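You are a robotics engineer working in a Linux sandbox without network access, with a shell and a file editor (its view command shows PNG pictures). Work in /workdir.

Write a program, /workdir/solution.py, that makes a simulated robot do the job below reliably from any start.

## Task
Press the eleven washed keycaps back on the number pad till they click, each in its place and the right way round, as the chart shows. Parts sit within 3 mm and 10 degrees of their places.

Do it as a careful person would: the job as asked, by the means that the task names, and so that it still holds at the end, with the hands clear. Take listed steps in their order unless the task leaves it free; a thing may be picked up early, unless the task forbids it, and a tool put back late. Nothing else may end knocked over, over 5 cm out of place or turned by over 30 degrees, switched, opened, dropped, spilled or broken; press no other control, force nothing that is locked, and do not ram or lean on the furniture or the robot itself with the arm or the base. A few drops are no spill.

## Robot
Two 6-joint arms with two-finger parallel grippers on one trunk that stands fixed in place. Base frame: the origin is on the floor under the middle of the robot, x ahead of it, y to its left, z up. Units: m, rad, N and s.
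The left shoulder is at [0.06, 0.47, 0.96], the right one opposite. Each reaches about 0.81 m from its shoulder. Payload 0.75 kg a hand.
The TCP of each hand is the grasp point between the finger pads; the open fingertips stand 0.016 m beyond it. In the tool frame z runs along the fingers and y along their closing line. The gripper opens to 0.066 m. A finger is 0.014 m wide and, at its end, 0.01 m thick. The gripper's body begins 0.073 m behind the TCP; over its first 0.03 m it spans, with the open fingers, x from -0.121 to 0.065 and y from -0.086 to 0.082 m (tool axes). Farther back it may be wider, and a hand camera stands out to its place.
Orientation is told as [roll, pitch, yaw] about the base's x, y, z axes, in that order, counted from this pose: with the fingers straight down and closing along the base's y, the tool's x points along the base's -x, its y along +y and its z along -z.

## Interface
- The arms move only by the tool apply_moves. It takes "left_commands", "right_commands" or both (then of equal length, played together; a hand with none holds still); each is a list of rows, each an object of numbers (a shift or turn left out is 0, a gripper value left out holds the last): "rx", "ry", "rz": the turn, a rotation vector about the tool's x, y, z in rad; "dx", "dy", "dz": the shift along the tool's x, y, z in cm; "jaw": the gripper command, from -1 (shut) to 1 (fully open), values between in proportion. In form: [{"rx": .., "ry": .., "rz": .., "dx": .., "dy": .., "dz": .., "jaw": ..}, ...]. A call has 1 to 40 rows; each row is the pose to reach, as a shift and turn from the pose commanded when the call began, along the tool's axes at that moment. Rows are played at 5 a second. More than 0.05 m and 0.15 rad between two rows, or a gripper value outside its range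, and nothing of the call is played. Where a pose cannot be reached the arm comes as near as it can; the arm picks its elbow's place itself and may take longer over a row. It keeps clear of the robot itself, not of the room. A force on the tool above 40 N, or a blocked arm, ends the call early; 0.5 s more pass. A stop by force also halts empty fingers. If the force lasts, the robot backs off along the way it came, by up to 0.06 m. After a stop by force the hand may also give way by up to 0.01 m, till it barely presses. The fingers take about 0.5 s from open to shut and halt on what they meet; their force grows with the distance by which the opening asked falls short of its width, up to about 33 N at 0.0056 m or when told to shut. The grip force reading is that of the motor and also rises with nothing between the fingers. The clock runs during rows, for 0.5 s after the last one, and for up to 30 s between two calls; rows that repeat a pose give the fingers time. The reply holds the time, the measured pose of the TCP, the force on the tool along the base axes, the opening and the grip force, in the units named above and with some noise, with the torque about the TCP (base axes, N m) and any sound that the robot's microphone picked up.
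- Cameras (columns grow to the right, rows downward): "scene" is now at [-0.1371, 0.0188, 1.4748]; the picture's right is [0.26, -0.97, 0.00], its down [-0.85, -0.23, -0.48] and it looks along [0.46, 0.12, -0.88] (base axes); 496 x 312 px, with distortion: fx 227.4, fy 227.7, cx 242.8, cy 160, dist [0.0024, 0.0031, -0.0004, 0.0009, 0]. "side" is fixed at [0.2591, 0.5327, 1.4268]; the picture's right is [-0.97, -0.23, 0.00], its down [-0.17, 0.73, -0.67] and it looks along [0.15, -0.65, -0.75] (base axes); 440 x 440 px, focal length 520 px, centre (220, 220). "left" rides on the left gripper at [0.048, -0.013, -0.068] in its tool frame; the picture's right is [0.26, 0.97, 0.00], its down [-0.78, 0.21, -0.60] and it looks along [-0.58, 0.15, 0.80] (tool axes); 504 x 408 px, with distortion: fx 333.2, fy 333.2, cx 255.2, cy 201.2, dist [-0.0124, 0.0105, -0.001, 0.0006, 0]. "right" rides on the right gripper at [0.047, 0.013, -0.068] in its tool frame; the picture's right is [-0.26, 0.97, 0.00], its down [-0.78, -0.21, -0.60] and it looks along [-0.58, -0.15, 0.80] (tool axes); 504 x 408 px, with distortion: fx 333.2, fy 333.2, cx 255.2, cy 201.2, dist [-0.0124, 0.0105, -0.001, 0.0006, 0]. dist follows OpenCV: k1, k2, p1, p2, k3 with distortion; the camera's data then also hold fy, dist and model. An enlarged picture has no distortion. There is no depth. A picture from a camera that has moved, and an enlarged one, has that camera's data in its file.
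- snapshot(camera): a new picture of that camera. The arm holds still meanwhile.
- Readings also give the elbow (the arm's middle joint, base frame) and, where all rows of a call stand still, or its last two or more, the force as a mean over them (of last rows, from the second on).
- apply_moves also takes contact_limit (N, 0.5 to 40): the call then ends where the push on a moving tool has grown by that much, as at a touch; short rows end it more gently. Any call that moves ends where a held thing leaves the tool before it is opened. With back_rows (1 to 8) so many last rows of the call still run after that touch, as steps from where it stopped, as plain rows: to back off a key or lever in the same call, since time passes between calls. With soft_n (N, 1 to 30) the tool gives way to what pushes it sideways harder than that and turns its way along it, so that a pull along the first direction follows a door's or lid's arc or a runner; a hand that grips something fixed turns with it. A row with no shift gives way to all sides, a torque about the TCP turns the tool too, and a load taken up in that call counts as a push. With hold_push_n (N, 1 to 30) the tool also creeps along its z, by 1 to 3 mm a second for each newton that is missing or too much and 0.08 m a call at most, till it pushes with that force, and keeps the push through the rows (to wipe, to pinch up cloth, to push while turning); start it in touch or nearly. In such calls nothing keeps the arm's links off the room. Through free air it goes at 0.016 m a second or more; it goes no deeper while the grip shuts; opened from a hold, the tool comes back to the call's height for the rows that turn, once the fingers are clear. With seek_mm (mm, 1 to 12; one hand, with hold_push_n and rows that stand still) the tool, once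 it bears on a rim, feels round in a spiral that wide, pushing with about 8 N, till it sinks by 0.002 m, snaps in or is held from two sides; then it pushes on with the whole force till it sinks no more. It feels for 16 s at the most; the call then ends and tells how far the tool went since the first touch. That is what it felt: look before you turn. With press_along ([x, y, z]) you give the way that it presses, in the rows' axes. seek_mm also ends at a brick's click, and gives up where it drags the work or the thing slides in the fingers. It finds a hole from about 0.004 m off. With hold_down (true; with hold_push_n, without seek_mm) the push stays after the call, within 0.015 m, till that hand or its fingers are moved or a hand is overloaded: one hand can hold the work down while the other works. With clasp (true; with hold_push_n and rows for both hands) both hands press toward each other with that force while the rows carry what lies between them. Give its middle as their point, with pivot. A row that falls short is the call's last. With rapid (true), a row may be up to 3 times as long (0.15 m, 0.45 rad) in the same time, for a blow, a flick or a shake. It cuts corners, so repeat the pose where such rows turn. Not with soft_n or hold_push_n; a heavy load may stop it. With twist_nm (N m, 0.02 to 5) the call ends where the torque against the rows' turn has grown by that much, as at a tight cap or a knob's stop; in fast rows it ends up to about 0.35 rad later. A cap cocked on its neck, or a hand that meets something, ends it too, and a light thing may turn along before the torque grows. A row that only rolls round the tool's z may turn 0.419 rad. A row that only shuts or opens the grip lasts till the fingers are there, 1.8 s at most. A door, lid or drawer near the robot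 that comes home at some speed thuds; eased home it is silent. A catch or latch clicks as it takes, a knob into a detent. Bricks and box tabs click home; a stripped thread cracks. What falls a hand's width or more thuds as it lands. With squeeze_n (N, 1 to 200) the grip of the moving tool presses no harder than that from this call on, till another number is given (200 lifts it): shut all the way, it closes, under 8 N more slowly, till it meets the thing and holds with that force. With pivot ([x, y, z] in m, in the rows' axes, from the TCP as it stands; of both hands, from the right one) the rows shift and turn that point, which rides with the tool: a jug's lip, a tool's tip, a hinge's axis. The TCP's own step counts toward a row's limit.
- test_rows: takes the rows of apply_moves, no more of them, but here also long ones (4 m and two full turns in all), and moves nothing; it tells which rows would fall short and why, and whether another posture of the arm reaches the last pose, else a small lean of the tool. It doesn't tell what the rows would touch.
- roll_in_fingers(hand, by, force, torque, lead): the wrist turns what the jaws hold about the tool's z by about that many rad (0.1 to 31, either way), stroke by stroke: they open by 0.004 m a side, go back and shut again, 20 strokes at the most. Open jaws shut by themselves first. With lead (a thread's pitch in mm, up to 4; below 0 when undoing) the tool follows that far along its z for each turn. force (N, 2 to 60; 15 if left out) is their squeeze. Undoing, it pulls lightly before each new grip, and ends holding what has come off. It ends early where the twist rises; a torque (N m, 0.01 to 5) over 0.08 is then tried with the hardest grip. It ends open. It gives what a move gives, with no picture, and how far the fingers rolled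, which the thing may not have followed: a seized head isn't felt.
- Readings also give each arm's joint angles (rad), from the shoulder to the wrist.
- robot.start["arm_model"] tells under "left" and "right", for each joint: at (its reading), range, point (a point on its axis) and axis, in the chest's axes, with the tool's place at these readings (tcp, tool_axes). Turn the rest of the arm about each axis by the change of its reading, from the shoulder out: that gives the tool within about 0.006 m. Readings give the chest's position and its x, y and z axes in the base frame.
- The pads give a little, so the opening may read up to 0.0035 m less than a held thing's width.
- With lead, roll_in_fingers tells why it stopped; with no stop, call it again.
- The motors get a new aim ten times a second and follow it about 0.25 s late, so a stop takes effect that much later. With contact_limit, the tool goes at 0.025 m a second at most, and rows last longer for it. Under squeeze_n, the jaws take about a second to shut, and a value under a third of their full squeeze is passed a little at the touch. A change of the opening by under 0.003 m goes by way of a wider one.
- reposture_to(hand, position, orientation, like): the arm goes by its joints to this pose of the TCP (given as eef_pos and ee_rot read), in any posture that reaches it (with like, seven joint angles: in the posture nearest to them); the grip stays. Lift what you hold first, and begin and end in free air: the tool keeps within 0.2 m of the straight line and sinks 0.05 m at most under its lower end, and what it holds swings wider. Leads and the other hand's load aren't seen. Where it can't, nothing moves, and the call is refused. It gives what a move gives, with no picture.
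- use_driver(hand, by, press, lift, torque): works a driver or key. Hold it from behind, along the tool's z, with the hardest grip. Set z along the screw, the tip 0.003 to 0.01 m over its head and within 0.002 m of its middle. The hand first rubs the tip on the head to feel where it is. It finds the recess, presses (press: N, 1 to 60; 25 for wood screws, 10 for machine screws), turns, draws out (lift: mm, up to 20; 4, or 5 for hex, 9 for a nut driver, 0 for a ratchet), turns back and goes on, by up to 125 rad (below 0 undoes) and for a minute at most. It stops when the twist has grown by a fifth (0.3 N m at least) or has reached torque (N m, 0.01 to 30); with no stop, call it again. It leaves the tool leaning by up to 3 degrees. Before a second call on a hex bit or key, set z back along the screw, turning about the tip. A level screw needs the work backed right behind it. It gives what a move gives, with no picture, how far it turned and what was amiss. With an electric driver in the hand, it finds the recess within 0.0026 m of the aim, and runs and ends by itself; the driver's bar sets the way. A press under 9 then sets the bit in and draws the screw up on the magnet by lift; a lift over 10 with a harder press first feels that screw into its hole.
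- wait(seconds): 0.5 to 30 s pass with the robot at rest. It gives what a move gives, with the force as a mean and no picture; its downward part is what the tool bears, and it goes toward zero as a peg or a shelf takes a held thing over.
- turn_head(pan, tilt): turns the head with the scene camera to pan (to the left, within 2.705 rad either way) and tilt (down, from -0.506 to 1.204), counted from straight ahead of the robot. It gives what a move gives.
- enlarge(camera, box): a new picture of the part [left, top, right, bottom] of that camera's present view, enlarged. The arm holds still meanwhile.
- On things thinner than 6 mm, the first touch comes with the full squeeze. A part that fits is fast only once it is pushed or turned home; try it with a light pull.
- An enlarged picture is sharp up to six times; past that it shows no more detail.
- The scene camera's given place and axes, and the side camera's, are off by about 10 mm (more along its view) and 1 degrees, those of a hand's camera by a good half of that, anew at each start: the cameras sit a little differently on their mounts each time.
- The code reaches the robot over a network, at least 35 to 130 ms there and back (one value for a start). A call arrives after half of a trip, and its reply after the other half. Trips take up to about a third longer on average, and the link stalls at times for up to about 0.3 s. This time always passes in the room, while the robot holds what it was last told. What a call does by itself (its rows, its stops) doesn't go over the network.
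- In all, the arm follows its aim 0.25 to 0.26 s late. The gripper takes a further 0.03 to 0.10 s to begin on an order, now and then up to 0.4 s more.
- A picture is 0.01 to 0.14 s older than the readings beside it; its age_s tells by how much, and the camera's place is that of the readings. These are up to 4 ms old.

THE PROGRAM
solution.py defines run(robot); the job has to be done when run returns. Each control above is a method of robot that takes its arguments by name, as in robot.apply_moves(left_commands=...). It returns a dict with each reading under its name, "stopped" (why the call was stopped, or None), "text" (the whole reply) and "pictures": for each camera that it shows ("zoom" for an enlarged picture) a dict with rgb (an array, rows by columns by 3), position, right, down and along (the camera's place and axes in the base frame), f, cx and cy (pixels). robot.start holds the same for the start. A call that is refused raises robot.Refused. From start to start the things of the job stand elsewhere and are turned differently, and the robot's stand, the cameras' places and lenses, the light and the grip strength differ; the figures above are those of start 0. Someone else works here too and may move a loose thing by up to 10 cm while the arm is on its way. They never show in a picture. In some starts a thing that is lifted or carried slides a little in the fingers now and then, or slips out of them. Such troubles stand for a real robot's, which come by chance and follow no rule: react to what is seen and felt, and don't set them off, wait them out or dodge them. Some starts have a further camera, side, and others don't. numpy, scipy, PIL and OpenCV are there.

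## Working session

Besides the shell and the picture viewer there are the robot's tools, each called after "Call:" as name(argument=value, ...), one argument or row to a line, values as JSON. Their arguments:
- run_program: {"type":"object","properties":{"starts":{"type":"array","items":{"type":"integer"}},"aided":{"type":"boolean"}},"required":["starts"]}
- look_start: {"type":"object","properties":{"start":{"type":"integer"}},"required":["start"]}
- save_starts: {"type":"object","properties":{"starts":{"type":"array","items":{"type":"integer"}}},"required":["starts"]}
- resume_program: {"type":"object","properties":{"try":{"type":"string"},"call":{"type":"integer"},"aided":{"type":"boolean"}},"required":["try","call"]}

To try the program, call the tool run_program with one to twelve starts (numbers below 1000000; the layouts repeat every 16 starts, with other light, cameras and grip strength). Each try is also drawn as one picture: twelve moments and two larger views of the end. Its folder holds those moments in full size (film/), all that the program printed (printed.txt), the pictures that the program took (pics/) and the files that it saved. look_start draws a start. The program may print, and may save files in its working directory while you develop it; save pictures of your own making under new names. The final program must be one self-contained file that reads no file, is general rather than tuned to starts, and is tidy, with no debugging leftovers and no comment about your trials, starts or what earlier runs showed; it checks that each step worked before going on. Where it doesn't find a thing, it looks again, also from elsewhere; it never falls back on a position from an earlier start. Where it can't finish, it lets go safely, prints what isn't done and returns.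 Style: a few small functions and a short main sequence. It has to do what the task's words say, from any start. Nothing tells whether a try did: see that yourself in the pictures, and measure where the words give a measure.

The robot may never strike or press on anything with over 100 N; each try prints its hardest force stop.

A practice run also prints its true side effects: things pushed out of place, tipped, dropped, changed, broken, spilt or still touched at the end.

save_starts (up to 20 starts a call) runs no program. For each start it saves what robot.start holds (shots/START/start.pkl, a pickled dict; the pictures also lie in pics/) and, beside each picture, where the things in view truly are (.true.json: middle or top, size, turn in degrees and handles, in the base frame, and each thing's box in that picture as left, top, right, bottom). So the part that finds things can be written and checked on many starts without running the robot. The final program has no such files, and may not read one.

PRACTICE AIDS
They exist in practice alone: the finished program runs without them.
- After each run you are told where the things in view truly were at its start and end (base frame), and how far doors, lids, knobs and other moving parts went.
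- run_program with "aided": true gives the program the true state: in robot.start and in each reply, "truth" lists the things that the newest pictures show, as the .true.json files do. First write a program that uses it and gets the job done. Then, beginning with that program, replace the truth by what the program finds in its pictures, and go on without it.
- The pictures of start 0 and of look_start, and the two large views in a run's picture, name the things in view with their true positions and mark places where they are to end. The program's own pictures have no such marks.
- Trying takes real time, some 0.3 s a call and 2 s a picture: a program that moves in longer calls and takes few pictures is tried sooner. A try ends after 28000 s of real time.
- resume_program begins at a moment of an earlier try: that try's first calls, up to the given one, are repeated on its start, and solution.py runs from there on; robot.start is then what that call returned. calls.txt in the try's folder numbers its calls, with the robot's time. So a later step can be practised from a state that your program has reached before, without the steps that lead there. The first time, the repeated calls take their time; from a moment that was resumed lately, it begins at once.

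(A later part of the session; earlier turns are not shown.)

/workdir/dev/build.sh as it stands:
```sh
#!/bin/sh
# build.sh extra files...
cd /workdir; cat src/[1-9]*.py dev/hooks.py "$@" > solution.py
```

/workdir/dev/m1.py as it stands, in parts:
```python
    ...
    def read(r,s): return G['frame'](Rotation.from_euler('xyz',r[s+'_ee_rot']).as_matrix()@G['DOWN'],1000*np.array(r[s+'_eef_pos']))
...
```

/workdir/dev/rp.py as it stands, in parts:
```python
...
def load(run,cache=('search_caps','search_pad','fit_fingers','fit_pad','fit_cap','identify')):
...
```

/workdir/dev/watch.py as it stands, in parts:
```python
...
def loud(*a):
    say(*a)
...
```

Call:
run_program(
  starts=[112,113,114,115,121,122],
  aided=false,
)

```text
start 112: the program ran to its end; ended at 703 s after 449 calls; force stops 0; side effects: none; picture: runs/028_start112/film.png
truly, at the start (base frame, m): number pad middle [0.416, -0.018, 0.754], turned -87.0 degrees; nine keycap middle [0.398, 0.062, 0.746], turned -115.0 degrees; eight keycap middle [0.35, 0.112, 0.746], turned 112.0 degrees; seven keycap middle [0.414, -0.121, 0.746], turned -104.0 degrees; six keycap middle [0.415, -0.185, 0.746], turned 147.0 degrees; five keycap middle [0.307, -0.015, 0.746], turned -46.0 degrees; four keycap middle [0.343, -0.127, 0.746], turned -34.0 degrees; three keycap middle [0.301, 0.198, 0.746], turned 132.0 degrees; two keycap middle [0.487, -0.146, 0.746], turned -79.0 degrees; one keycap middle [0.435, 0.106, 0.746], turned -97.0 degrees; point keycap middle [0.483, 0.122, 0.746], turned 156.0 degrees; zero keycap middle [0.521, -0.032, 0.746], turned -176.0 degrees; key layout chart middle [0.7, -0.025, 0.873], turned -90.0 degrees; new memory stick middle [0.33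, 0.33, 0.763], turned -90.0 degrees; small gold heatsink middle [0.468, 0.24, 0.747], turned -82.0 degrees; new memory stick middle [0.37, 0.33, 0.763], turned -90.0 degrees
truly, at the end (base frame, m): number pad middle [0.415, -0.021, 0.754], turned -86.0 degrees; nine keycap middle [0.431, -0.029, 0.763], turned -87.0 degrees; eight keycap middle [0.43, -0.01, 0.763], turned -80.0 degrees; seven keycap middle [0.429, 0.009, 0.763], turned -86.0 degrees; six keycap middle [0.412, -0.031, 0.763], turned -88.0 degrees; five keycap middle [0.411, -0.012, 0.763], turned -86.0 degrees; four keycap middle [0.41, 0.007, 0.763], turned -87.0 degrees; three keycap middle [0.393, -0.032, 0.763], turned -85.0 degrees; two keycap middle [0.392, -0.013, 0.763], turned -93.0 degrees; one keycap middle [0.391, 0.006, 0.763], turned -86.0 degrees; point keycap middle [0.374, -0.033, 0.763], turned -86.0 degrees; zero keycap middle [0.372, -0.005, 0.763], turned -86.0 degrees; new memory stick middle [0.33, 0.33, 0.763], turned -90.0 degrees; new memory stick middle [0.37, 0.33, 0.763], turned -90.0 degrees; red graphics card middle [0.49, 0.373, 0.786], turned -90.0 degrees; new clock cell middle [0.433, 0.314, 0.758], turned -90.0 degrees
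advance('4',): it is not where it was
advance('5',): stopped in row 7 (right hand): the held thing left the tool; the commanded pose is now the measured one
advance('2',): stopped in row 7 (right hand): the held thing left the tool; the commanded pose is now the measured one
advance('3',): the cap does not click
Not pressed on: none

start 113: the program ran to its end; ended at 755 s after 485 calls; force stops 0; side effects: none; picture: runs/028_start113/film.png
truly, at the start (base frame, m): number pad middle [0.511, -0.091, 0.754], turned -100.0 degrees; nine keycap middle [0.474, -0.008, 0.746], turned -157.0 degrees; eight keycap middle [0.597, 0.037, 0.746], turned -78.0 degrees; seven keycap middle [0.522, -0.19, 0.746], turned -113.0 degrees; six keycap middle [0.562, -0.315, 0.746], turned 10.0 degrees; five keycap middle [0.458, -0.188, 0.746], turned 43.0 degrees; four keycap middle [0.425, -0.254, 0.746], turned -57.0 degrees; three keycap middle [0.504, 0.087, 0.746], turned -74.0 degrees; two keycap middle [0.476, -0.314, 0.746], turned -10.0 degrees; one keycap middle [0.486, 0.042, 0.746], turned 147.0 degrees; point keycap middle [0.543, 0.021, 0.746], turned -146.0 degrees; zero keycap middle [0.579, -0.199, 0.746], turned -123.0 degrees; new memory stick middle [0.43, 0.23, 0.763], turned -90.0 degrees; new memory stick middle [0.47, 0.23, 0.763], turned -90.0 degrees; new clock cell middle [0.533, 0.214, 0.758], turned -90.0 degrees; small gold heatsink middle [0.568, 0.14, 0.747], turned -82.0 degrees
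truly, at the end (base frame, m): number pad middle [0.511, -0.091, 0.754], turned -100.0 degrees; nine keycap middle [0.524, -0.103, 0.763], turned -99.0 degrees; eight keycap middle [0.527, -0.084, 0.763], turned -100.0 degrees; seven keycap middle [0.53, -0.066, 0.763], turned -100.0 degrees; six keycap middle [0.505, -0.1, 0.763], turned -100.0 degrees; five keycap middle [0.508, -0.081, 0.763], turned -97.0 degrees; four keycap middle [0.512, -0.062, 0.763], turned -99.0 degrees; three keycap middle [0.486, -0.097, 0.763], turned -99.0 degrees; two keycap middle [0.49, -0.078, 0.763], turned -96.0 degrees; one keycap middle [0.493, -0.059, 0.763], turned -104.0 degrees; point keycap middle [0.468, -0.093, 0.763], turned -99.0 degrees; zero keycap middle [0.473, -0.065, 0.763], turned -106.0 degrees; new memory stick middle [0.43, 0.23, 0.763], turned -90.0 degrees; new memory stick middle [0.47, 0.23, 0.763], turned -90.0 degrees; red graphics card middle [0.59, 0.273, 0.786], turned -90.0 degrees; new clock cell middle [0.533, 0.214, 0.758], turned -90.0 degrees
advance('5',): the cap does not click
Not pressed on: none

start 114: the program ran to its end; ended at 619 s after 409 calls; force stops 0; side effects: none; picture: runs/028_start114/film.png
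truly, at the start (base frame, m): number pad middle [0.381, -0.097, 0.754], turned -81.0 degrees; nine keycap middle [0.428, 0.03, 0.746], turned 64.0 degrees; eight keycap middle [0.306, 0.074, 0.746], turned -175.0 degrees; seven keycap middle [0.372, -0.202, 0.746], turned 171.0 degrees; six keycap middle [0.512, -0.286, 0.746], turned -160.0 degrees; five keycap middle [0.262, -0.054, 0.746], turned 64.0 degrees; four keycap middle [0.311, -0.249, 0.746], turned -166.0 degrees; three keycap middle [0.261, 0.059, 0.746], turned -129.0 degrees; two keycap middle [0.401, -0.284, 0.746], turned -83.0 degrees; one keycap middle [0.322, 0.013, 0.746], turned -134.0 degrees; point keycap middle [0.425, 0.088, 0.746], turned -27.0 degrees; zero keycap middle [0.464, -0.269, 0.746], turned -51.0 degrees; small gold heatsink middle [0.418, 0.14, 0.747], turned -82.0 degrees; new memory stick middle [0.28, 0.23, 0.763], turned -90.0 degrees; new memory stick middle [0.32, 0.23, 0.763], turned -90.0 degrees; new clock cell middle [0.383, 0.214, 0.758], turned -90.0 degrees
truly, at the end (base frame, m): number pad middle [0.381, -0.097, 0.754], turned -81.0 degrees; nine keycap middle [0.397, -0.104, 0.763], turned -81.0 degrees; eight keycap middle [0.394, -0.085, 0.763], turned -81.0 degrees; seven keycap middle [0.392, -0.066, 0.763], turned -81.0 degrees; six keycap middle [0.379, -0.107, 0.763], turned -81.0 degrees; five keycap middle [0.376, -0.088, 0.763], turned -82.0 degrees; four keycap middle [0.373, -0.069, 0.763], turned -81.0 degrees; three keycap middle [0.36, -0.11, 0.763], turned -82.0 degrees; two keycap middle [0.357, -0.091, 0.763], turned -82.0 degrees; one keycap middle [0.354, -0.072, 0.763], turned -81.0 degrees; point keycap middle [0.341, -0.113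, 0.763], turned -81.0 degrees; zero keycap middle [0.337, -0.084, 0.763], turned -81.0 degrees; red graphics card middle [0.44, 0.273, 0.786], turned -90.0 degrees; new memory stick middle [0.28, 0.23, 0.763], turned -90.0 degrees; new memory stick middle [0.32, 0.23, 0.763], turned -90.0 degrees; new clock cell middle [0.383, 0.214, 0.758], turned -90.0 degrees
Not pressed on: none

start 115: the program ran to its end; ended at 751 s after 478 calls; force stops 0; side effects: none; picture: runs/028_start115/film.png
truly, at the start (base frame, m): number pad middle [0.349, 0.018, 0.754], turned -100.0 degrees; nine keycap middle [0.465, 0.041, 0.746], turned -143.0 degrees; eight keycap middle [0.274, 0.189, 0.746], turned -155.0 degrees; seven keycap middle [0.352, -0.067, 0.746], turned -92.0 degrees; six keycap middle [0.445, -0.011, 0.746], turned 88.0 degrees; five keycap middle [0.293, 0.145, 0.746], turned 90.0 degrees; four keycap middle [0.281, -0.143, 0.746], turned 53.0 degrees; three keycap middle [0.364, 0.183, 0.746], turned 105.0 degrees; two keycap middle [0.246, -0.019, 0.746], turned 6.0 degrees; one keycap middle [0.351, 0.132, 0.746], turned 83.0 degrees; point keycap middle [0.441, 0.123, 0.746], turned -76.0 degrees; zero keycap middle [0.453, -0.118, 0.746], turned 175.0 degrees; small gold heatsink middle [0.418, 0.29, 0.747], turned -82.0 degrees; key layout chart middle [0.619, 0.119, 0.873], turned -98.0 degrees; new clock cell middle [0.383, 0.364, 0.758], turned -90.0 degrees; new memory stick middle [0.32, 0.38, 0.763], turned -90.0 degrees
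truly, at the end (base frame, m): number pad middle [0.349, 0.018, 0.754], turned -100.0 degrees; nine keycap middle [0.363, 0.006, 0.763], turned -100.0 degrees; eight keycap middle [0.366, 0.025, 0.763], turned -101.0 degrees; seven keycap middle [0.369, 0.044, 0.763], turned -99.0 degrees; six keycap middle [0.344, 0.009, 0.763], turned -100.0 degrees; five keycap middle [0.347, 0.028, 0.763], turned -100.0 degrees; four keycap middle [0.35, 0.047, 0.763], turned -99.0 degrees; three keycap middle [0.325, 0.013, 0.763], turned -102.0 degrees; two keycap middle [0.328, 0.031, 0.763], turned -100.0 degrees; one keycap middle [0.331, 0.05, 0.763], turned -100.0 degrees; point keycap middle [0.306, 0.016, 0.763], turned -100.0 degrees; zero keycap middle [0.311, 0.044, 0.763], turned -100.0 degrees; new memory stick middle [0.28, 0.38, 0.763], turned -90.0 degrees; new memory stick middle [0.32, 0.38, 0.763], turned -90.0 degrees; red graphics card middle [0.44, 0.423, 0.786], turned -90.0 degrees; new clock cell middle [0.383, 0.364, 0.758], turned -90.0 degrees
advance('0',): stopped in row 6 (right hand): the held thing left the tool; the commanded pose is now the measured one
advance('4',): the cap does not click
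advance('5',): stopped in row 4 (left hand): the held thing left the tool; the commanded pose is now the measured one
Not pressed on: none

start 121: the program ran to its end; ended at 756 s after 478 calls; force stops 0; side effects: none; picture: runs/028_start121/film.png
truly, at the start (base frame, m): number pad middle [0.368, 0.03, 0.754], turned -90.0 degrees; nine keycap middle [0.306, 0.118, 0.746], turned -149.0 degrees; eight keycap middle [0.49, 0.197, 0.746], turned -55.0 degrees; seven keycap middle [0.264, 0.011, 0.746], turned 56.0 degrees; six keycap middle [0.319, -0.104, 0.746], turned -154.0 degrees; five keycap middle [0.248, 0.079, 0.746], turned 17.0 degrees; four keycap middle [0.321, -0.062, 0.746], turned -103.0 degrees; three keycap middle [0.363, 0.175, 0.746], turned 174.0 degrees; two keycap middle [0.266, -0.055, 0.746], turned 112.0 degrees; one keycap middle [0.464, 0.02, 0.746], turned -24.0 degrees; point keycap middle [0.502, 0.145, 0.746], turned -73.0 degrees; zero keycap middle [0.524, -0.103, 0.746], turned -149.0 degrees; small gold heatsink middle [0.418, 0.29, 0.747], turned -82.0 degrees; new clock cell middle [0.383, 0.364, 0.758], turned -90.0 degrees; new memory stick middle [0.32, 0.38, 0.763], turned -90.0 degrees; new memory stick middle [0.28, 0.38, 0.763], turned -90.0 degrees
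truly, at the end (base frame, m): number pad middle [0.367, 0.031, 0.754], turned -90.0 degrees; nine keycap middle [0.383, 0.021, 0.763], turned -90.0 degrees; eight keycap middle [0.382, 0.04, 0.763], turned -89.0 degrees; seven keycap middle [0.382, 0.059, 0.763], turned -95.0 degrees; six keycap middle [0.363, 0.021, 0.763], turned -90.0 degrees; five keycap middle [0.363, 0.04, 0.763], turned -89.0 degrees; four keycap middle [0.363, 0.059, 0.763], turned -89.0 degrees; three keycap middle [0.344, 0.021, 0.763], turned -90.0 degrees; two keycap middle [0.344, 0.04, 0.763], turned -88.0 degrees; one keycap middle [0.344, 0.059, 0.763], turned -89.0 degrees; point keycap middle [0.325, 0.021, 0.763], turned -89.0 degrees; zero keycap middle [0.325, 0.049, 0.763], turned -89.0 degrees; new memory stick middle [0.28, 0.38, 0.763], turned -90.0 degrees; new memory stick middle [0.32, 0.38, 0.763], turned -90.0 degrees; red graphics card middle [0.44, 0.423, 0.786], turned -90.0 degrees; new clock cell middle [0.383, 0.364, 0.758], turned -90.0 degrees
advance('0',): the cap does not click
Not pressed on: none

start 122: the program ran to its end; ended at 1290 s after 845 calls; force stops 0; side effects: none; picture: runs/028_start122/film.png
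truly, at the start (base frame, m): number pad middle [0.537, -0.025, 0.754], turned -74.0 degrees; nine keycap middle [0.644, 0.074, 0.746], turned 94.0 degrees; eight keycap middle [0.421, 0.043, 0.746], turned -79.0 degrees; seven keycap middle [0.51, -0.15, 0.746], turned 153.0 degrees; six keycap middle [0.5, -0.197, 0.746], turned -57.0 degrees; five keycap middle [0.441, -0.045, 0.746], turned -177.0 degrees; four keycap middle [0.427, -0.096, 0.746], turned 17.0 degrees; three keycap middle [0.534, 0.174, 0.746], turned -80.0 degrees; two keycap middle [0.422, -0.163, 0.746], turned -44.0 degrees; one keycap middle [0.518, 0.101, 0.746], turned -132.0 degrees; point keycap middle [0.486, 0.162, 0.746], turned 138.0 degrees; zero keycap middle [0.622, -0.135, 0.746], turned 150.0 degrees; new memory stick middle [0.43, 0.33, 0.763], turned -90.0 degrees; new memory stick middle [0.47, 0.33, 0.763], turned -90.0 degrees
truly, at the end (base frame, m): number pad middle [0.537, -0.025, 0.754], turned -74.0 degrees; nine keycap middle [0.554, -0.03, 0.763], turned -75.0 degrees; eight keycap middle [0.548, -0.012, 0.763], turned -76.0 degrees; seven keycap middle [0.543, 0.006, 0.763], turned -80.0 degrees; six keycap middle [0.535, -0.036, 0.763], turned -79.0 degrees; five keycap middle [0.53, -0.017, 0.763], turned -83.0 degrees; four keycap middle [0.525, 0.001, 0.763], turned -82.0 degrees; three keycap middle [0.517, -0.041, 0.763], turned -74.0 degrees; two keycap middle [0.512, -0.022, 0.763], turned -76.0 degrees; one keycap middle [0.507, -0.004, 0.763], turned -74.0 degrees; point keycap middle [0.499, -0.046, 0.763], turned -73.0 degrees; zero keycap middle [0.491, -0.018, 0.763], turned -74.0 degrees; new memory stick middle [0.43, 0.33, 0.763], turned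 -90.0 degrees; new memory stick middle [0.47, 0.33, 0.763], turned -90.0 degrees; new clock cell middle [0.533, 0.314, 0.758], turned -90.0 degrees; red graphics card middle [0.59, 0.373, 0.786], turned -90.0 degrees
advance('4',): stopped in row 7 (right hand): the held thing left the tool; the commanded pose is now the measured one
advance('7',): the cap does not click
advance('9',): it is not where it was
advance('9',): the fingers do not get down beside the cap
advance('9',): the cap is not seen to sit between the fingers
advance('9',): the fingers do not get down beside the cap
advance('3',): stopped in row 7 (right hand): the held thing left the tool; the commanded pose is now the measured one
advance('3',): the cap does not click
advance('3',): the cap does not click
advance('3',): the cap does not lie on its stem
advance('3',): the fingers are empty
Not pressed on: none
```

```bash
cd /workdir; ls runs/028_start122; head -c 1500 runs/028_start122/calls.txt; ls runs/028_start122/pics | wc -l; grep -c . runs/028_start122/calls.txt
```

```text
calls.txt
film
film.png
pics
printed.txt
solution.py
1 1.9 s reposture_to
2 3.6 s reposture_to
3 8.0 s apply_moves
4 8.1 s enlarge
5 9.2 s enlarge
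6 12.9 s apply_moves
7 15.5 s apply_moves
8 15.6 s enlarge
9 18.1 s apply_moves
10 18.2 s enlarge
11 19.8 s apply_moves
12 19.9 s enlarge
13 22.4 s apply_moves
14 22.5 s enlarge
15 25.6 s apply_moves
16 25.7 s enlarge
17 29.2 s apply_moves
18 29.3 s enlarge
19 34.1 s apply_moves
20 34.1 s enlarge
21 39.1 s apply_moves
22 40.7 s apply_moves
23 45.0 s apply_moves
24 47.5 s apply_moves
25 47.6 s enlarge
26 50.2 s apply_moves
27 50.2 s enlarge
28 52.0 s apply_moves
29 52.0 s enlarge
30 54.6 s apply_moves
31 54.7 s enlarge
32 58.2 s apply_moves
33 58.3 s enlarge
34 61.3 s apply_moves
35 61.4 s enlarge
36 65.6 s apply_moves
37 65.8 s enlarge
38 68.8 s apply_moves
39 69.0 s enlarge
40 72.2 s apply_moves
41 72.3 s enlarge
42 76.0 s apply_moves
43 76.0 s enlarge
44 79.0 s apply_moves
45 79.1 s enlarge
46 83.8 s apply_moves
47 88.0 s apply_moves
48 88.1 s enlarge
49 91.0 s apply_moves
50 91.0 s enlarge
51 96.1 s apply_moves
52 100.7 s apply_moves
53 102.5 s apply_moves
54 102.5 s enlarge
55 104.5 s apply_moves
56 104.6 s enlarge
57 106.7 s apply_moves
58 108.7 s apply_moves
59 111.5 s apply_moves
60 112.3 s apply_moves
61 112.4 s enlarge
62 117.6 s apply_moves
63 120.5 s apply_moves
64 122.5 s apply_moves
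65 123.4 s apply_moves
66 125.4 s apply_moves
67 130.2 s apply_moves
68 132.3 s apply_moves
69 132.4 s enlarge
70 134.4 s apply_moves
71 134.5 s enlarge
72 136.5 s apply_moves
73 138.5 s appl642
845
```

View /workdir/runs/028_start122/film.png

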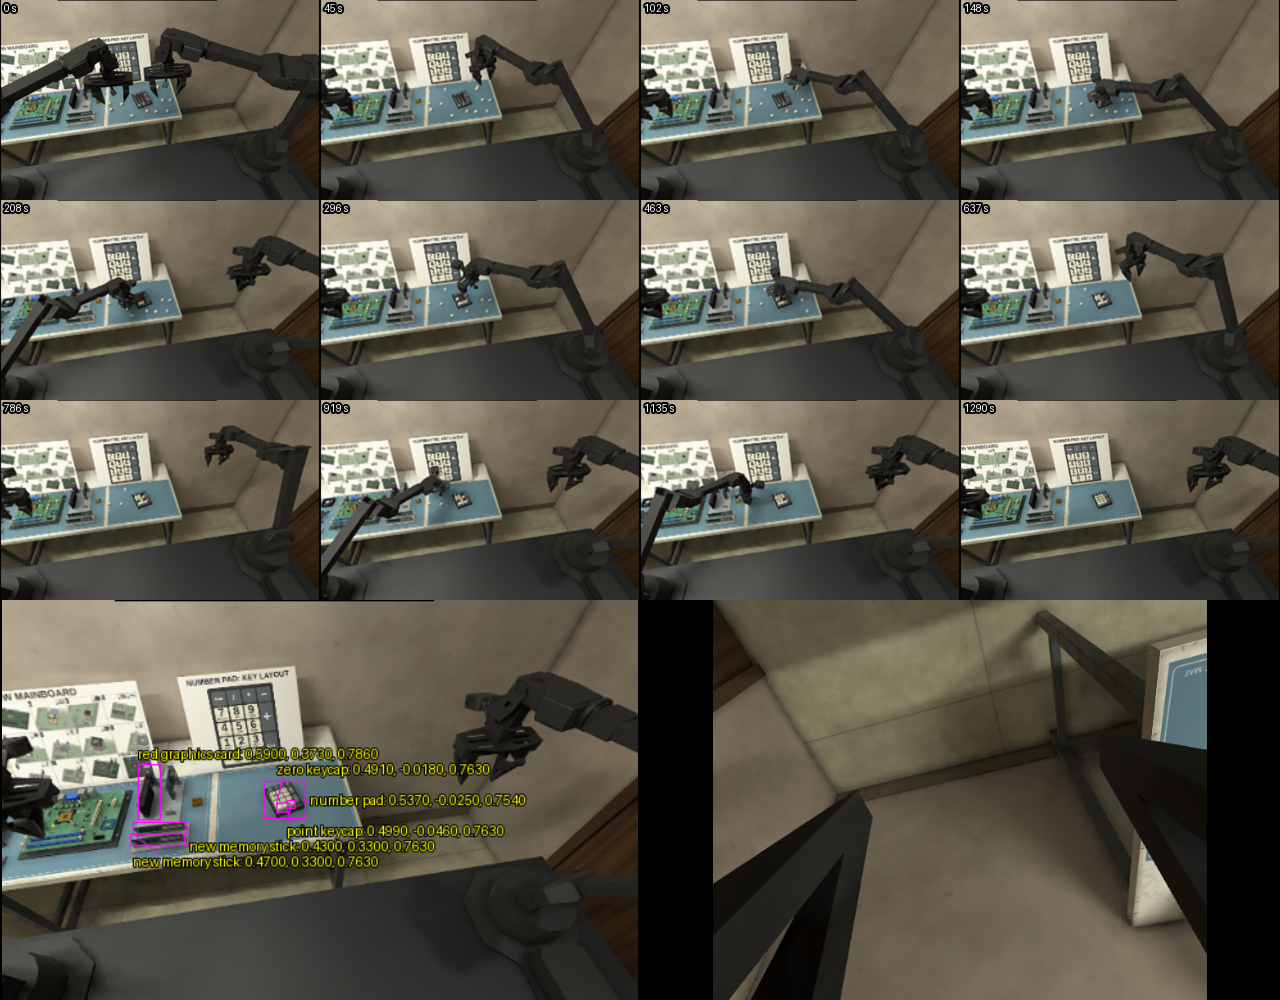

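```bash
cd /workdir && cat > dev/tw.py <<'EOF'
import pickle,sys,re,glob,numpy as np
N=dict(zip('0123456789.','zero one two three four five six seven eight nine point'.split()),pad='number')
for run in sum((sorted(glob.glob(a)) for a in sys.argv[1:]),[]):
    start,log=pickle.load(open(run+'/log.pkl','rb')); T={}; H=[]
    for n,k,r in log:
        for t in r.get('truth') or []: T[t['name'].split()[0]]=t
        H.append(dict(T))
    def tw(i,name):
        h=H[min(i,len(H)-1)]; return (h[N[name]]['yaw']-h['number']['yaw']+180)%360-180
    L=open(run+'/loud.txt').read().split('\n'); out=[]
    for i,l in enumerate(L):
        m=re.search(r'#(\d+) click (\S)',l)
        if m:
            c=int(m[1]); j=max(j for j in range(i) if 'lies xyz' in L[j]); a=int(re.search(r'#(\d+)',L[j])[1])
            out.append('%s: %.0f>%.0f>%.0f (%d)'%(m[2],tw(a-1,m[2]),tw(c+12,m[2]),tw(10**6,m[2]),c-a))
    print(run,' | '.join(out))
print(T['five'])
EOF
python3 dev/tw.py 'runs/027*'
```

```text
runs/027_start37 0: -1>-1>-1 (4) | .: 1>0>1 (4) | 4: 1>1>1 (4) | 5: 0>0>0 (4) | 6: 3>2>3 (7) | 8: 0>0>0 (4) | 2: 0>0>0 (4) | 7: 0>0>0 (5) | 9: 1>1>1 (4) | 1: 4>4>4 (3) | 3: -2>-2>-2 (4)
runs/027_start44 0: 0>1>0 (4) | .: -1>-1>-1 (4) | 4: 0>0>-1 (5) | 5: 0>0>0 (4) | 6: 0>0>0 (4) | 8: 0>0>0 (4) | 2: 0>0>0 (4) | 7: 0>0>0 (4) | 9: 0>0>0 (3) | 1: 1>1>1 (4) | 3: 0>0>0 (3)
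runs/027_start50 0: 0>0>1 (5) | .: 0>0>1 (4) | 4: 0>0>0 (4) | 5: -3>-3>-2 (6) | 6: 0>0>1 (4) | 8: 2>2>2 (4) | 2: -1>-1>0 (4) | 7: 2>2>3 (5) | 9: 0>0>1 (5) | 1: 0>0>0 (6) | 3: 0>0>0 (4)
runs/027_start63 0: 0>0>0 (5) | .: 0>0>0 (5) | 4: 0>0>-1 (4) | 5: 0>0>0 (6) | 6: 0>0>0 (4) | 8: 0>0>0 (4) | 2: 0>0>-1 (5) | 7: 0>0>0 (6) | 9: 0>0>0 (4) | 1: -9>-8>-8 (5) | 3: -2>-2>-2 (5)
{'name': 'five keycap', 'centre': [0.363, 0.077, 0.763], 'size': [0.018, 0.018, 0.012], 'yaw': -88.0, 'tilt': 0, 'foot_top_z': [0.757, 0.769]}
```

```bash
cd /workdir && diff out/src_v5/80_skills.py src/80_skills.py | tail -50; ls runs/028_start122/pics | head -4; ls runs/024_start101/
```

```text
<     pose, width = world.askew[name] @ hold, span(name, hold) + 9
<     make_room(world, arm)
<     travel(world, arm, shift(0, 0, 40) @ pose, width=width + 10)
<     for rise in (20, 8):
<         if not see_askew_again(world, arm, name):
<             raise Setback('it is not where it was')
<         hold = pinch(world, name, pose[:3, :3])[1]
<         pose, width = world.askew[name] @ hold, span(name, hold) + 9
<         arm.lower_to(shift(0, 0, rise) @ pose, width)
---
>     _, arm, hold, gap = holds[0]
>     pose = planned @ hold
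61a59,67
>     world.state[world.slots[name]] = 0, *pose[:2, 3]
>     make_room(world, arm)
>     travel(world, arm, above(pose, 42), width=span(name, hold) + 22)
>     for rise, wider in ((22, 12), (8, 0)):
>         if not (see_askew_again(world, arm, name, world.askew[name]) and alike(world.askew[name], planned)):
>             raise Setback('it does not lie as it did')
>         _, _, hold, gap = pinch(world, name, pose[:3, :3])
>         pose = world.askew[name] @ hold
>         arm.lower_to(above(pose, rise), span(name, hold) + gap + wider)
66a73
>     world.failures.clear()
141a149,160
> def pressing(world, name):
>     """How best to bring the fingertips onto a cap that lies on its stem: (arm, hold)."""
>     seat, holds = world.seat(name) @ shift(0, 0, 1), []
>     for cost, arm, hold, _ in options(world, (0, 45)):
>         hold = shift(0, 0, DEPTH) @ hold
>         change = (arm.pose - seat @ hold)[:3]
>         holds.append(Option(min(cost, 3 + cost / 4) + norm(change) / 20 + norm(change[:, :3]), arm, hold))
>     for _, arm, hold, _ in ranked(world, name, holds, seat):
>         return arm, hold
>     raise Setback('out of reach')
> 
> 
144,146c163
<     holds = [Option(cost + norm(arm.pose[:3] - (world.seat(name) @ hold)[:3]) / 20 + norm((arm.pose - world.seat(name) @ hold)[:3, :3]),
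<                     arm, shift(0, 0, DEPTH) @ hold) for cost, arm, hold in options(world)]
<     _, arm, hold = ranked(world, name, holds, world.seat(name) @ shift(0, 0, 1))[0]
---
>     arm, hold = pressing(world, name)
160c177,178
<     if arm.clicks == clicks:
---
>     if arm.clicks == clicks and sum(either.clicks for either in world.arms) <= len(world.clicked):
>         world.failures.append(top)
162a181
>     world.failures.clear()
000_left.json
000_left.png
000_right.json
000_right.png
calls.txt
film.png
printed.txt
solution.py
```

```bash
cd /workdir && sh dev/build.sh dev/watch.py
```

```text
(no output)
```

Call:
run_program(
  starts=[122,112],
  aided=true,
)

```text
start 122: the program ran to its end; ended at 1027 s after 636 calls; force stops 0; side effects: none; picture: runs/029_start122/film.png
truly, at the start (base frame, m): number pad middle [0.537, -0.025, 0.754], turned -74.0 degrees; nine keycap middle [0.644, 0.074, 0.746], turned 94.0 degrees; eight keycap middle [0.421, 0.043, 0.746], turned -79.0 degrees; seven keycap middle [0.51, -0.15, 0.746], turned 153.0 degrees; six keycap middle [0.5, -0.197, 0.746], turned -57.0 degrees; five keycap middle [0.441, -0.045, 0.746], turned -177.0 degrees; four keycap middle [0.427, -0.096, 0.746], turned 17.0 degrees; three keycap middle [0.534, 0.174, 0.746], turned -80.0 degrees; two keycap middle [0.422, -0.163, 0.746], turned -44.0 degrees; one keycap middle [0.518, 0.101, 0.746], turned -132.0 degrees; point keycap middle [0.486, 0.162, 0.746], turned 138.0 degrees; zero keycap middle [0.622, -0.135, 0.746], turned 150.0 degrees; new memory stick middle [0.43, 0.33, 0.763], turned -90.0 degrees; new memory stick middle [0.47, 0.33, 0.763], turned -90.0 degrees
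truly, at the end (base frame, m): number pad middle [0.535, -0.024, 0.754], turned -75.0 degrees; nine keycap middle [0.552, -0.03, 0.763], turned -75.0 degrees; eight keycap middle [0.546, -0.011, 0.763], turned -75.0 degrees; seven keycap middle [0.541, 0.007, 0.763], turned -76.0 degrees; six keycap middle [0.533, -0.035, 0.763], turned -75.0 degrees; five keycap middle [0.528, -0.016, 0.763], turned -75.0 degrees; four keycap middle [0.523, 0.002, 0.763], turned -75.0 degrees; three keycap middle [0.515, -0.04, 0.763], turned -71.0 degrees; two keycap middle [0.51, -0.021, 0.763], turned -76.0 degrees; one keycap middle [0.505, -0.003, 0.763], turned -74.0 degrees; point keycap middle [0.496, -0.045, 0.764], turned -78.0 degrees; zero keycap middle [0.489, -0.017, 0.763], turned -74.0 degrees; new memory stick middle [0.43, 0.33, 0.763], turned -90.0 degrees; new memory stick middle [0.47, 0.33, 0.763], turned -90.0 degrees; new clock cell middle [0.533, 0.314, 0.758], turned -90.0 degrees; red graphics card middle [0.59, 0.373, 0.786], turned -90.0 degrees
advance('5',): the fingers do not get down beside the cap
advance('3',): the cap does not click
advance('3',): the cap does not lie on its stem
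advance('3',): the fingers are empty
Not pressed on: none
calls 636 pictures 187 cpu 57

start 112: the program ran to its end; ended at 792 s after 507 calls; force stops 0; side effects: none; picture: runs/029_start112/film.png
truly, at the start (base frame, m): number pad middle [0.416, -0.018, 0.754], turned -87.0 degrees; nine keycap middle [0.398, 0.062, 0.746], turned -115.0 degrees; eight keycap middle [0.35, 0.112, 0.746], turned 112.0 degrees; seven keycap middle [0.414, -0.121, 0.746], turned -104.0 degrees; six keycap middle [0.415, -0.185, 0.746], turned 147.0 degrees; five keycap middle [0.307, -0.015, 0.746], turned -46.0 degrees; four keycap middle [0.343, -0.127, 0.746], turned -34.0 degrees; three keycap middle [0.301, 0.198, 0.746], turned 132.0 degrees; two keycap middle [0.487, -0.146, 0.746], turned -79.0 degrees; one keycap middle [0.435, 0.106, 0.746], turned -97.0 degrees; point keycap middle [0.483, 0.122, 0.746], turned 156.0 degrees; zero keycap middle [0.521, -0.032, 0.746], turned -176.0 degrees; key layout chart middle [0.7, -0.025, 0.873], turned -90.0 degrees; new memory stick middle [0.33, 0.33, 0.763], turned -90.0 degrees; small gold heatsink middle [0.468, 0.24, 0.747], turned -82.0 degrees; new memory stick middle [0.37, 0.33, 0.763], turned -90.0 degrees
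truly, at the end (base frame, m): number pad middle [0.417, -0.02, 0.754], turned -86.0 degrees; nine keycap middle [0.433, -0.028, 0.763], turned -87.0 degrees; eight keycap middle [0.431, -0.009, 0.763], turned -86.0 degrees; seven keycap middle [0.43, 0.01, 0.763], turned -86.0 degrees; six keycap middle [0.414, -0.029, 0.763], turned -82.0 degrees; five keycap middle [0.412, -0.01, 0.763], turned -86.0 degrees; four keycap middle [0.411, 0.009, 0.763], turned -85.0 degrees; three keycap middle [0.395, -0.031, 0.763], turned -82.0 degrees; two keycap middle [0.393, -0.012, 0.763], turned -87.0 degrees; one keycap middle [0.392, 0.007, 0.763], turned -86.0 degrees; point keycap middle [0.375, -0.032, 0.763], turned -87.0 degrees; zero keycap middle [0.374, -0.003, 0.763], turned -87.0 degrees; new memory stick middle [0.33, 0.33, 0.763], turned -90.0 degrees; new memory stick middle [0.37, 0.33, 0.763], turned -90.0 degrees; red graphics card middle [0.49, 0.373, 0.786], turned -90.0 degrees; new clock cell middle [0.433, 0.314, 0.758], turned -90.0 degrees
advance('.',): stopped in row 20 (left hand): the held thing left the tool; the commanded pose is now the measured one
advance('.',): it is not where it was
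advance('3',): the cap does not click
Not pressed on: none
calls 507 pictures 175 cpu 49
```

```bash
cd /workdir; python3 dev/tw.py 'runs/029*' | head -2; sed -n 5,24p runs/029_start122/loud.txt | cut -c1-170; cat > dev/pr.py <<'EOF'
import pickle,sys,re,numpy as np
N=dict(zip('0123456789.','zero one two three four five six seven eight nine point'.split()),pad='number')
run,name,a,b=sys.argv[1:5]
start,log=pickle.load(open(f'runs/{run}/log.pkl','rb'))
for i in range(int(a),int(b)):
    n,k,r=log[i]; T={t['name'].split()[0]:t for t in r.get('truth') or []}
    side='left' if 'left_commands' in k else 'right'
    heard=re.findall('^heard.*',r['text'],re.M); t=T.get(N[name]); p=T.get('number')
    print(i+1,n[:5],'%.1f'%r.get('t',0),*( [side[0],np.round(np.array(r[side+'_eef_pos'])*1e3,1),r[side+'_ft_force'],'w%.1f'%(r[side+'_width']*1e3)] if n=='apply_moves' else []),heard or '',t and (t['centre'],t['foot_top_z'],t['yaw'],t['tilt']) or '',p and p['yaw'] or '')
EOF
```

```text
runs/029_start112 0: -1>-1>-1 (5) | .: 0>-1>-1 (4) | 4: 1>1>1 (5) | 5: 0>0>0 (4) | 6: 5>5>4 (6) | 8: 0>1>0 (4) | 2: -1>-1>-1 (4) | 7: 0>0>0 (5) | 9: -1>-1>-1 (4) | 1: 0>0>0 (4) | 3: 4>4>4 (4)
runs/029_start122 0: 0>0>1 (5) | .: 0>0>-3 (4) | 4: 0>0>0 (8) | 5: 0>-1>0 (5) | 6: 0>0>0 (4) | 8: 0>0>0 (7) | 2: -1>-2>-1 (4) | 7: -1>-1>-1 (3) | 9: 0>0>0 (3) | 1: 0>0>1 (5) | 3: 4>4>4 (4)
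  98 #54 == 0 right cost 2.7 yaw -90 lean -30 r at [ 618. -133.] RELAY
 130 #71   held yaw -89 lean -30 roll -1 xy [-0.  -7.3] low -7.2 w 34.4 n8
 136 #73   let go yaw -89 lean -30 roll -1 xy [-0.  -7.3] low -7.2 from xyz [114.9  44.9 -15.5] rot [  -0.   -1. -106.] elbow 0.95 n1
 138 #75 == 0 right cost 1.9 yaw -180 lean -23  at [ 561. -113.] 
 162 #89   held yaw -179 lean -23 roll -1 xy [-5.1  0.1] low -7.3 w 15.3 n7
 174 #100   let go yaw -179 lean -23 roll -0 xy [-5.  0.] low -7.0 from xyz [-0.3 -0.   5.1] rot [ 0. -0.  0.] elbow 0.72 n3
 180 #105   lies xyz [-0.3  0.5  2. ] rot [0. 0. 0.] T[ 0 -1 -5] t0
 188 #110 click 0
 188 #110 == . left cost 0.0 yaw 90 lean 0 roll at [480. 164.] RELAY
 213 #124   held yaw 90 lean 0 roll 0 xy [-0.1 -1.2] low -8.4 w 16.3 n7
 222 #127   let go yaw 90 lean 0 roll 0 xy [-0.1 -1.2] low -8.4 from xyz [-112.3    9.   -16.9] rot [  0.  -1. -47.] elbow 0.81 n1
 225 #129 == . right cost 2.3 yaw -180 lean -30  at [471.  66.] 
 251 #143   held yaw 180 lean -30 roll -1 xy [-6.5  0.1] low -8.2 w 15.3 n5
 266 #155   let go yaw 180 lean -30 roll -0 xy [-7.   0.1] low -8.3 from xyz [-0.6  0.5  6.8] rot [-0. -0.  0.] elbow 0.92 n5
 272 #160   lies xyz [-0.1 -0.1  1.6] rot [-0.  0. -0.] T[ 0 -1 -5] t0
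 278 #164 click .
 278 #164 == 4 right cost 1.9 yaw 90 lean -30 ro at [422. -94.] 
 294 #175   held yaw 92 lean -30 roll -1 xy [0.1 6.2] low -7.5 w 14.9 n6
 308 #186   let go yaw 92 lean -30 roll -1 xy [0.1 6.3] low -7.3 from xyz [-0.4 -0.2  7.1] rot [ 0. -0. -0.] elbow 0.82 n3
 312 #191   lies xyz [-0.1 -0.3  2. ] rot [ 0. -0. -0.] T[ 0 -1 -5] t0
```

```bash
cd /workdir && python3 dev/pr.py 029_start122 . 156 168; python3 - <<'EOF'
import pickle,re
start,log=pickle.load(open('/workdir/runs/029_start122/log.pkl','rb'))
last=None
for i,(n,k,r) in enumerate(log):
    T={t['name'].split()[0]:t for t in r.get('truth') or []}
    h=re.findall('^heard.*',r['text'],re.M)
    if h: print('   ',i+1,h)
    if i>150 and 'point' in T and 'number' in T:
        t=T['point']; v=(t['centre'],t['foot_top_z'],t['yaw'],t['tilt'],T['number']['centre'],T['number']['yaw'])
        if v!=last: print(i+1,v)
        last=v
EOF
grep -E "click|\^" runs/029_start122/loud.txt | cut -c1-100
```

```text
157 apply 269.8 r [497.4 -41.2 804.9] [0.7, -0.4, -1.2] w20.3  ([0.499, -0.046, 0.764], [0.758, 0.77], -74.0, 0) -74.0
158 apply 271.7 r [496.6 -40.1 810.1] [1.6, 1.7, 0.0] w46.5  ([0.499, -0.046, 0.764], [0.758, 0.77], -74.0, 0) -74.0
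159 enlar 0.0  ([0.499, -0.046, 0.764], [0.758, 0.77], -74.0, 0) -74.0
160 enlar 0.0  ([0.499, -0.046, 0.764], [0.758, 0.77], -74.0, 0) -74.0
161 apply 274.1 r [496.4 -41.2 792.5] [1.3, 0.3, 0.5] w0.0  ([0.499, -0.046, 0.764], [0.758, 0.77], -74.0, 0) -74.0
162 apply 275.0 r [496.6 -44.  785.1] [-2.5, -2.1, 7.2] w0.0  ([0.499, -0.046, 0.764], [0.758, 0.77], -74.0, 0) -74.0
163 apply 276.0 r [496.2 -44.1 784.1] [-3.8, -1.5, 12.5] w0.0 ['heard: snap'] ([0.499, -0.046, 0.763], [0.757, 0.769], -74.0, 2) -74.0
164 apply 278.0 r [498.2 -41.  810.1] [7.0, 5.3, -0.2] w0.0  ([0.499, -0.046, 0.763], [0.757, 0.769], -74.0, 0) -74.0
165 apply 281.1 r [ 426.  -105.   799.3] [-1.0, -1.3, -1.5] w37.0  ([0.499, -0.046, 0.763], [0.757, 0.769], -74.0, 0) -74.0
166 enlar 0.0  ([0.499, -0.046, 0.763], [0.757, 0.769], -74.0, 0) -74.0
167 apply 283.2 r [422.5 -94.8 776.4] [1.8, 1.0, -1.3] w27.1  ([0.499, -0.046, 0.763], [0.757, 0.769], -74.0, 0) -74.0
168 enlar 0.0  ([0.499, -0.046, 0.763], [0.757, 0.769], -74.0, 0) -74.0
    109 ['heard: snap']
152 ([0.5, -0.045, 0.77], [0.764, 0.776], -73.0, 1, [0.537, -0.025, 0.754], -74.0)
153 ([0.499, -0.045, 0.769], [0.763, 0.775], -73.0, 0, [0.537, -0.025, 0.754], -74.0)
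156 ([0.499, -0.046, 0.764], [0.758, 0.77], -74.0, 0, [0.537, -0.025, 0.754], -74.0)
    163 ['heard: snap']
163 ([0.499, -0.046, 0.763], [0.757, 0.769], -74.0, 2, [0.537, -0.025, 0.754], -74.0)
164 ([0.499, -0.046, 0.763], [0.757, 0.769], -74.0, 0, [0.537, -0.025, 0.754], -74.0)
    198 ['heard: snap']
    265 ['heard: snap']
    298 ['heard: snap']
    331 ['heard: snap']
    363 ['heard: snap']
    425 ['heard: snap']
    479 ['heard: snap']
    544 ['heard: snap']
    600 ['heard: pop']
600 ([0.499, -0.046, 0.763], [0.757, 0.769], -76.0, 0, [0.537, -0.025, 0.754], -74.0)
601 ([0.499, -0.046, 0.763], [0.757, 0.769], -77.0, 0, [0.537, -0.025, 0.754], -74.0)
622 ([0.496, -0.045, 0.764], [0.758, 0.77], -78.0, 0, [0.535, -0.024, 0.754], -75.0)
    633 ['heard: snap']
 188 #110 click 0
 278 #164 click .
 327 #199 click 4
 357 #214   ^ the fingers do not get down beside the cap T[  2 -95 -23] t0
 437 #266 click 5
 482 #299 click 6
 527 #332 click 8
 571 #364 click 2
 674 #426 click 7
 767 #480 click 9
 872 #545 click 1
 962 #601   ^ the cap does not click T[ 0 -4 -5] t20
 968 #605   ^ the cap does not lie on its stem T[ 0 -4 -5] t20
1006 #624   ^ the fingers are empty T[ 1 -1 -5] t0
1021 #634 click 3
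```

```bash
cd /workdir && python3 dev/pr.py 029_start122 3 592 602; grep -n "#601" -B4 runs/029_start122/loud.txt | cut -c1-170; grep -n "not click" -B3 -A2 runs/029_start112/loud.txt | cut -c1-170; python3 - <<'EOF'
import pickle,re,glob,collections
for f in sorted(glob.glob('/workdir/runs/*/log.pkl')):
    try: start,log=pickle.load(open(f,'rb'))
    except Exception as e: print(f,e); continue
    print(f.split('/')[-2],dict(collections.Counter(h for n,k,r in log for h in re.findall('^heard.*',r['text'],re.M))))
EOF
```

```text
593 apply 953.7 r [515.6 -35.7 812. ] [-1.2, -0.6, -0.6] w46.0  ([0.518, -0.041, 0.764], [0.758, 0.77], -74.0, 0) -74.0
594 enlar 0.0  ([0.518, -0.041, 0.764], [0.758, 0.77], -74.0, 0) -74.0
595 enlar 0.0  ([0.518, -0.041, 0.764], [0.758, 0.77], -74.0, 0) -74.0
596 apply 956.3 r [515.2 -35.4 795.2] [1.4, 2.2, -0.6] w0.2  ([0.518, -0.041, 0.764], [0.758, 0.77], -74.0, 0) -74.0
597 apply 957.3 r [512.2 -36.1 788.9] [0.6, 0.0, 6.2] w0.2  ([0.518, -0.041, 0.764], [0.758, 0.77], -74.0, 1) -74.0
598 apply 958.2 r [510.8 -36.6 787.6] [-0.8, -2.4, 12.4] w0.2  ([0.517, -0.041, 0.764], [0.756, 0.771], -75.0, 14) -74.0
599 apply 959.2 r [509.  -37.5 786.8] [-1.4, -3.4, 18.8] w0.2  ([0.515, -0.041, 0.763], [0.755, 0.772], -76.0, 20) -74.0
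600 apply 960.3 r [508.3 -37.4 786.5] [-1.0, -4.8, 22.4] w0.2 ['heard: pop'] ([0.514, -0.041, 0.763], [0.754, 0.772], -76.0, 21) -74.0
601 apply 962.3 r [515.6 -37.  810.7] [0.7, 0.8, -0.6] w0.2  ([0.515, -0.041, 0.764], [0.756, 0.773], -76.0, 20) -74.0
602 apply 967.0 r [517.2 -40.9 805.7] [-6.0, -5.0, 1.4] w46.1  ([0.515, -0.041, 0.764], [0.756, 0.773], -76.0, 20) -74.0
78- 899 #560 == 3 right cost 2.1 yaw 90 lean -30 ro at [442.  66.] 
79- 921 #572   held yaw 90 lean -30 roll -0 xy [0.1 5.5] low -7.5 w 15.1 n3
80- 948 #590   let go yaw 90 lean -31 roll 0 xy [0.  5.4] low -7.3 from xyz [-0.3 -0.6  7.7] rot [-1. -0.  0.] elbow 1.16 n11
81- 954 #595   lies xyz [ 0.  -0.9  1.1] rot [-0. -0. -0.] T[ 1 -1 -5] t0
82: 962 #601   ^ the cap does not click T[ 0 -4 -5] t20
67- 742 #475   held yaw -180 lean 16 roll 1 xy [4.7 0. ] low -8.3 w 16.3 n4
68- 756 #486   let go yaw -180 lean 16 roll 1 xy [4.8 0. ] low -8.4 from xyz [-0.8 -0.5  8.5] rot [-0.  0.  0.] elbow 1.05 n3
69- 762 #491   lies xyz [ 0.1 -0.1  1.6] rot [1. 0. 5.] T[ 0 -2 -5] t0
70: 773 #498   ^ the cap does not click T[ 0 -2 -5] t0
71- 778 #501   lies xyz [ 0.  -0.1  1.5] rot [0. 0. 4.] T[ 0 -2 -5] t0
72- 785 #505 click 3
026_start103 {'heard: snap': 1}
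026_start28 {'heard: snap': 1}
027_start37 {'heard: snap': 11}
027_start44 {'heard: snap': 11}
027_start50 {'heard: snap': 11}
027_start63 {'heard: snap': 11}
029_start112 {'heard: snap': 11}
029_start122 {'heard: snap': 11, 'heard: pop': 1}
```

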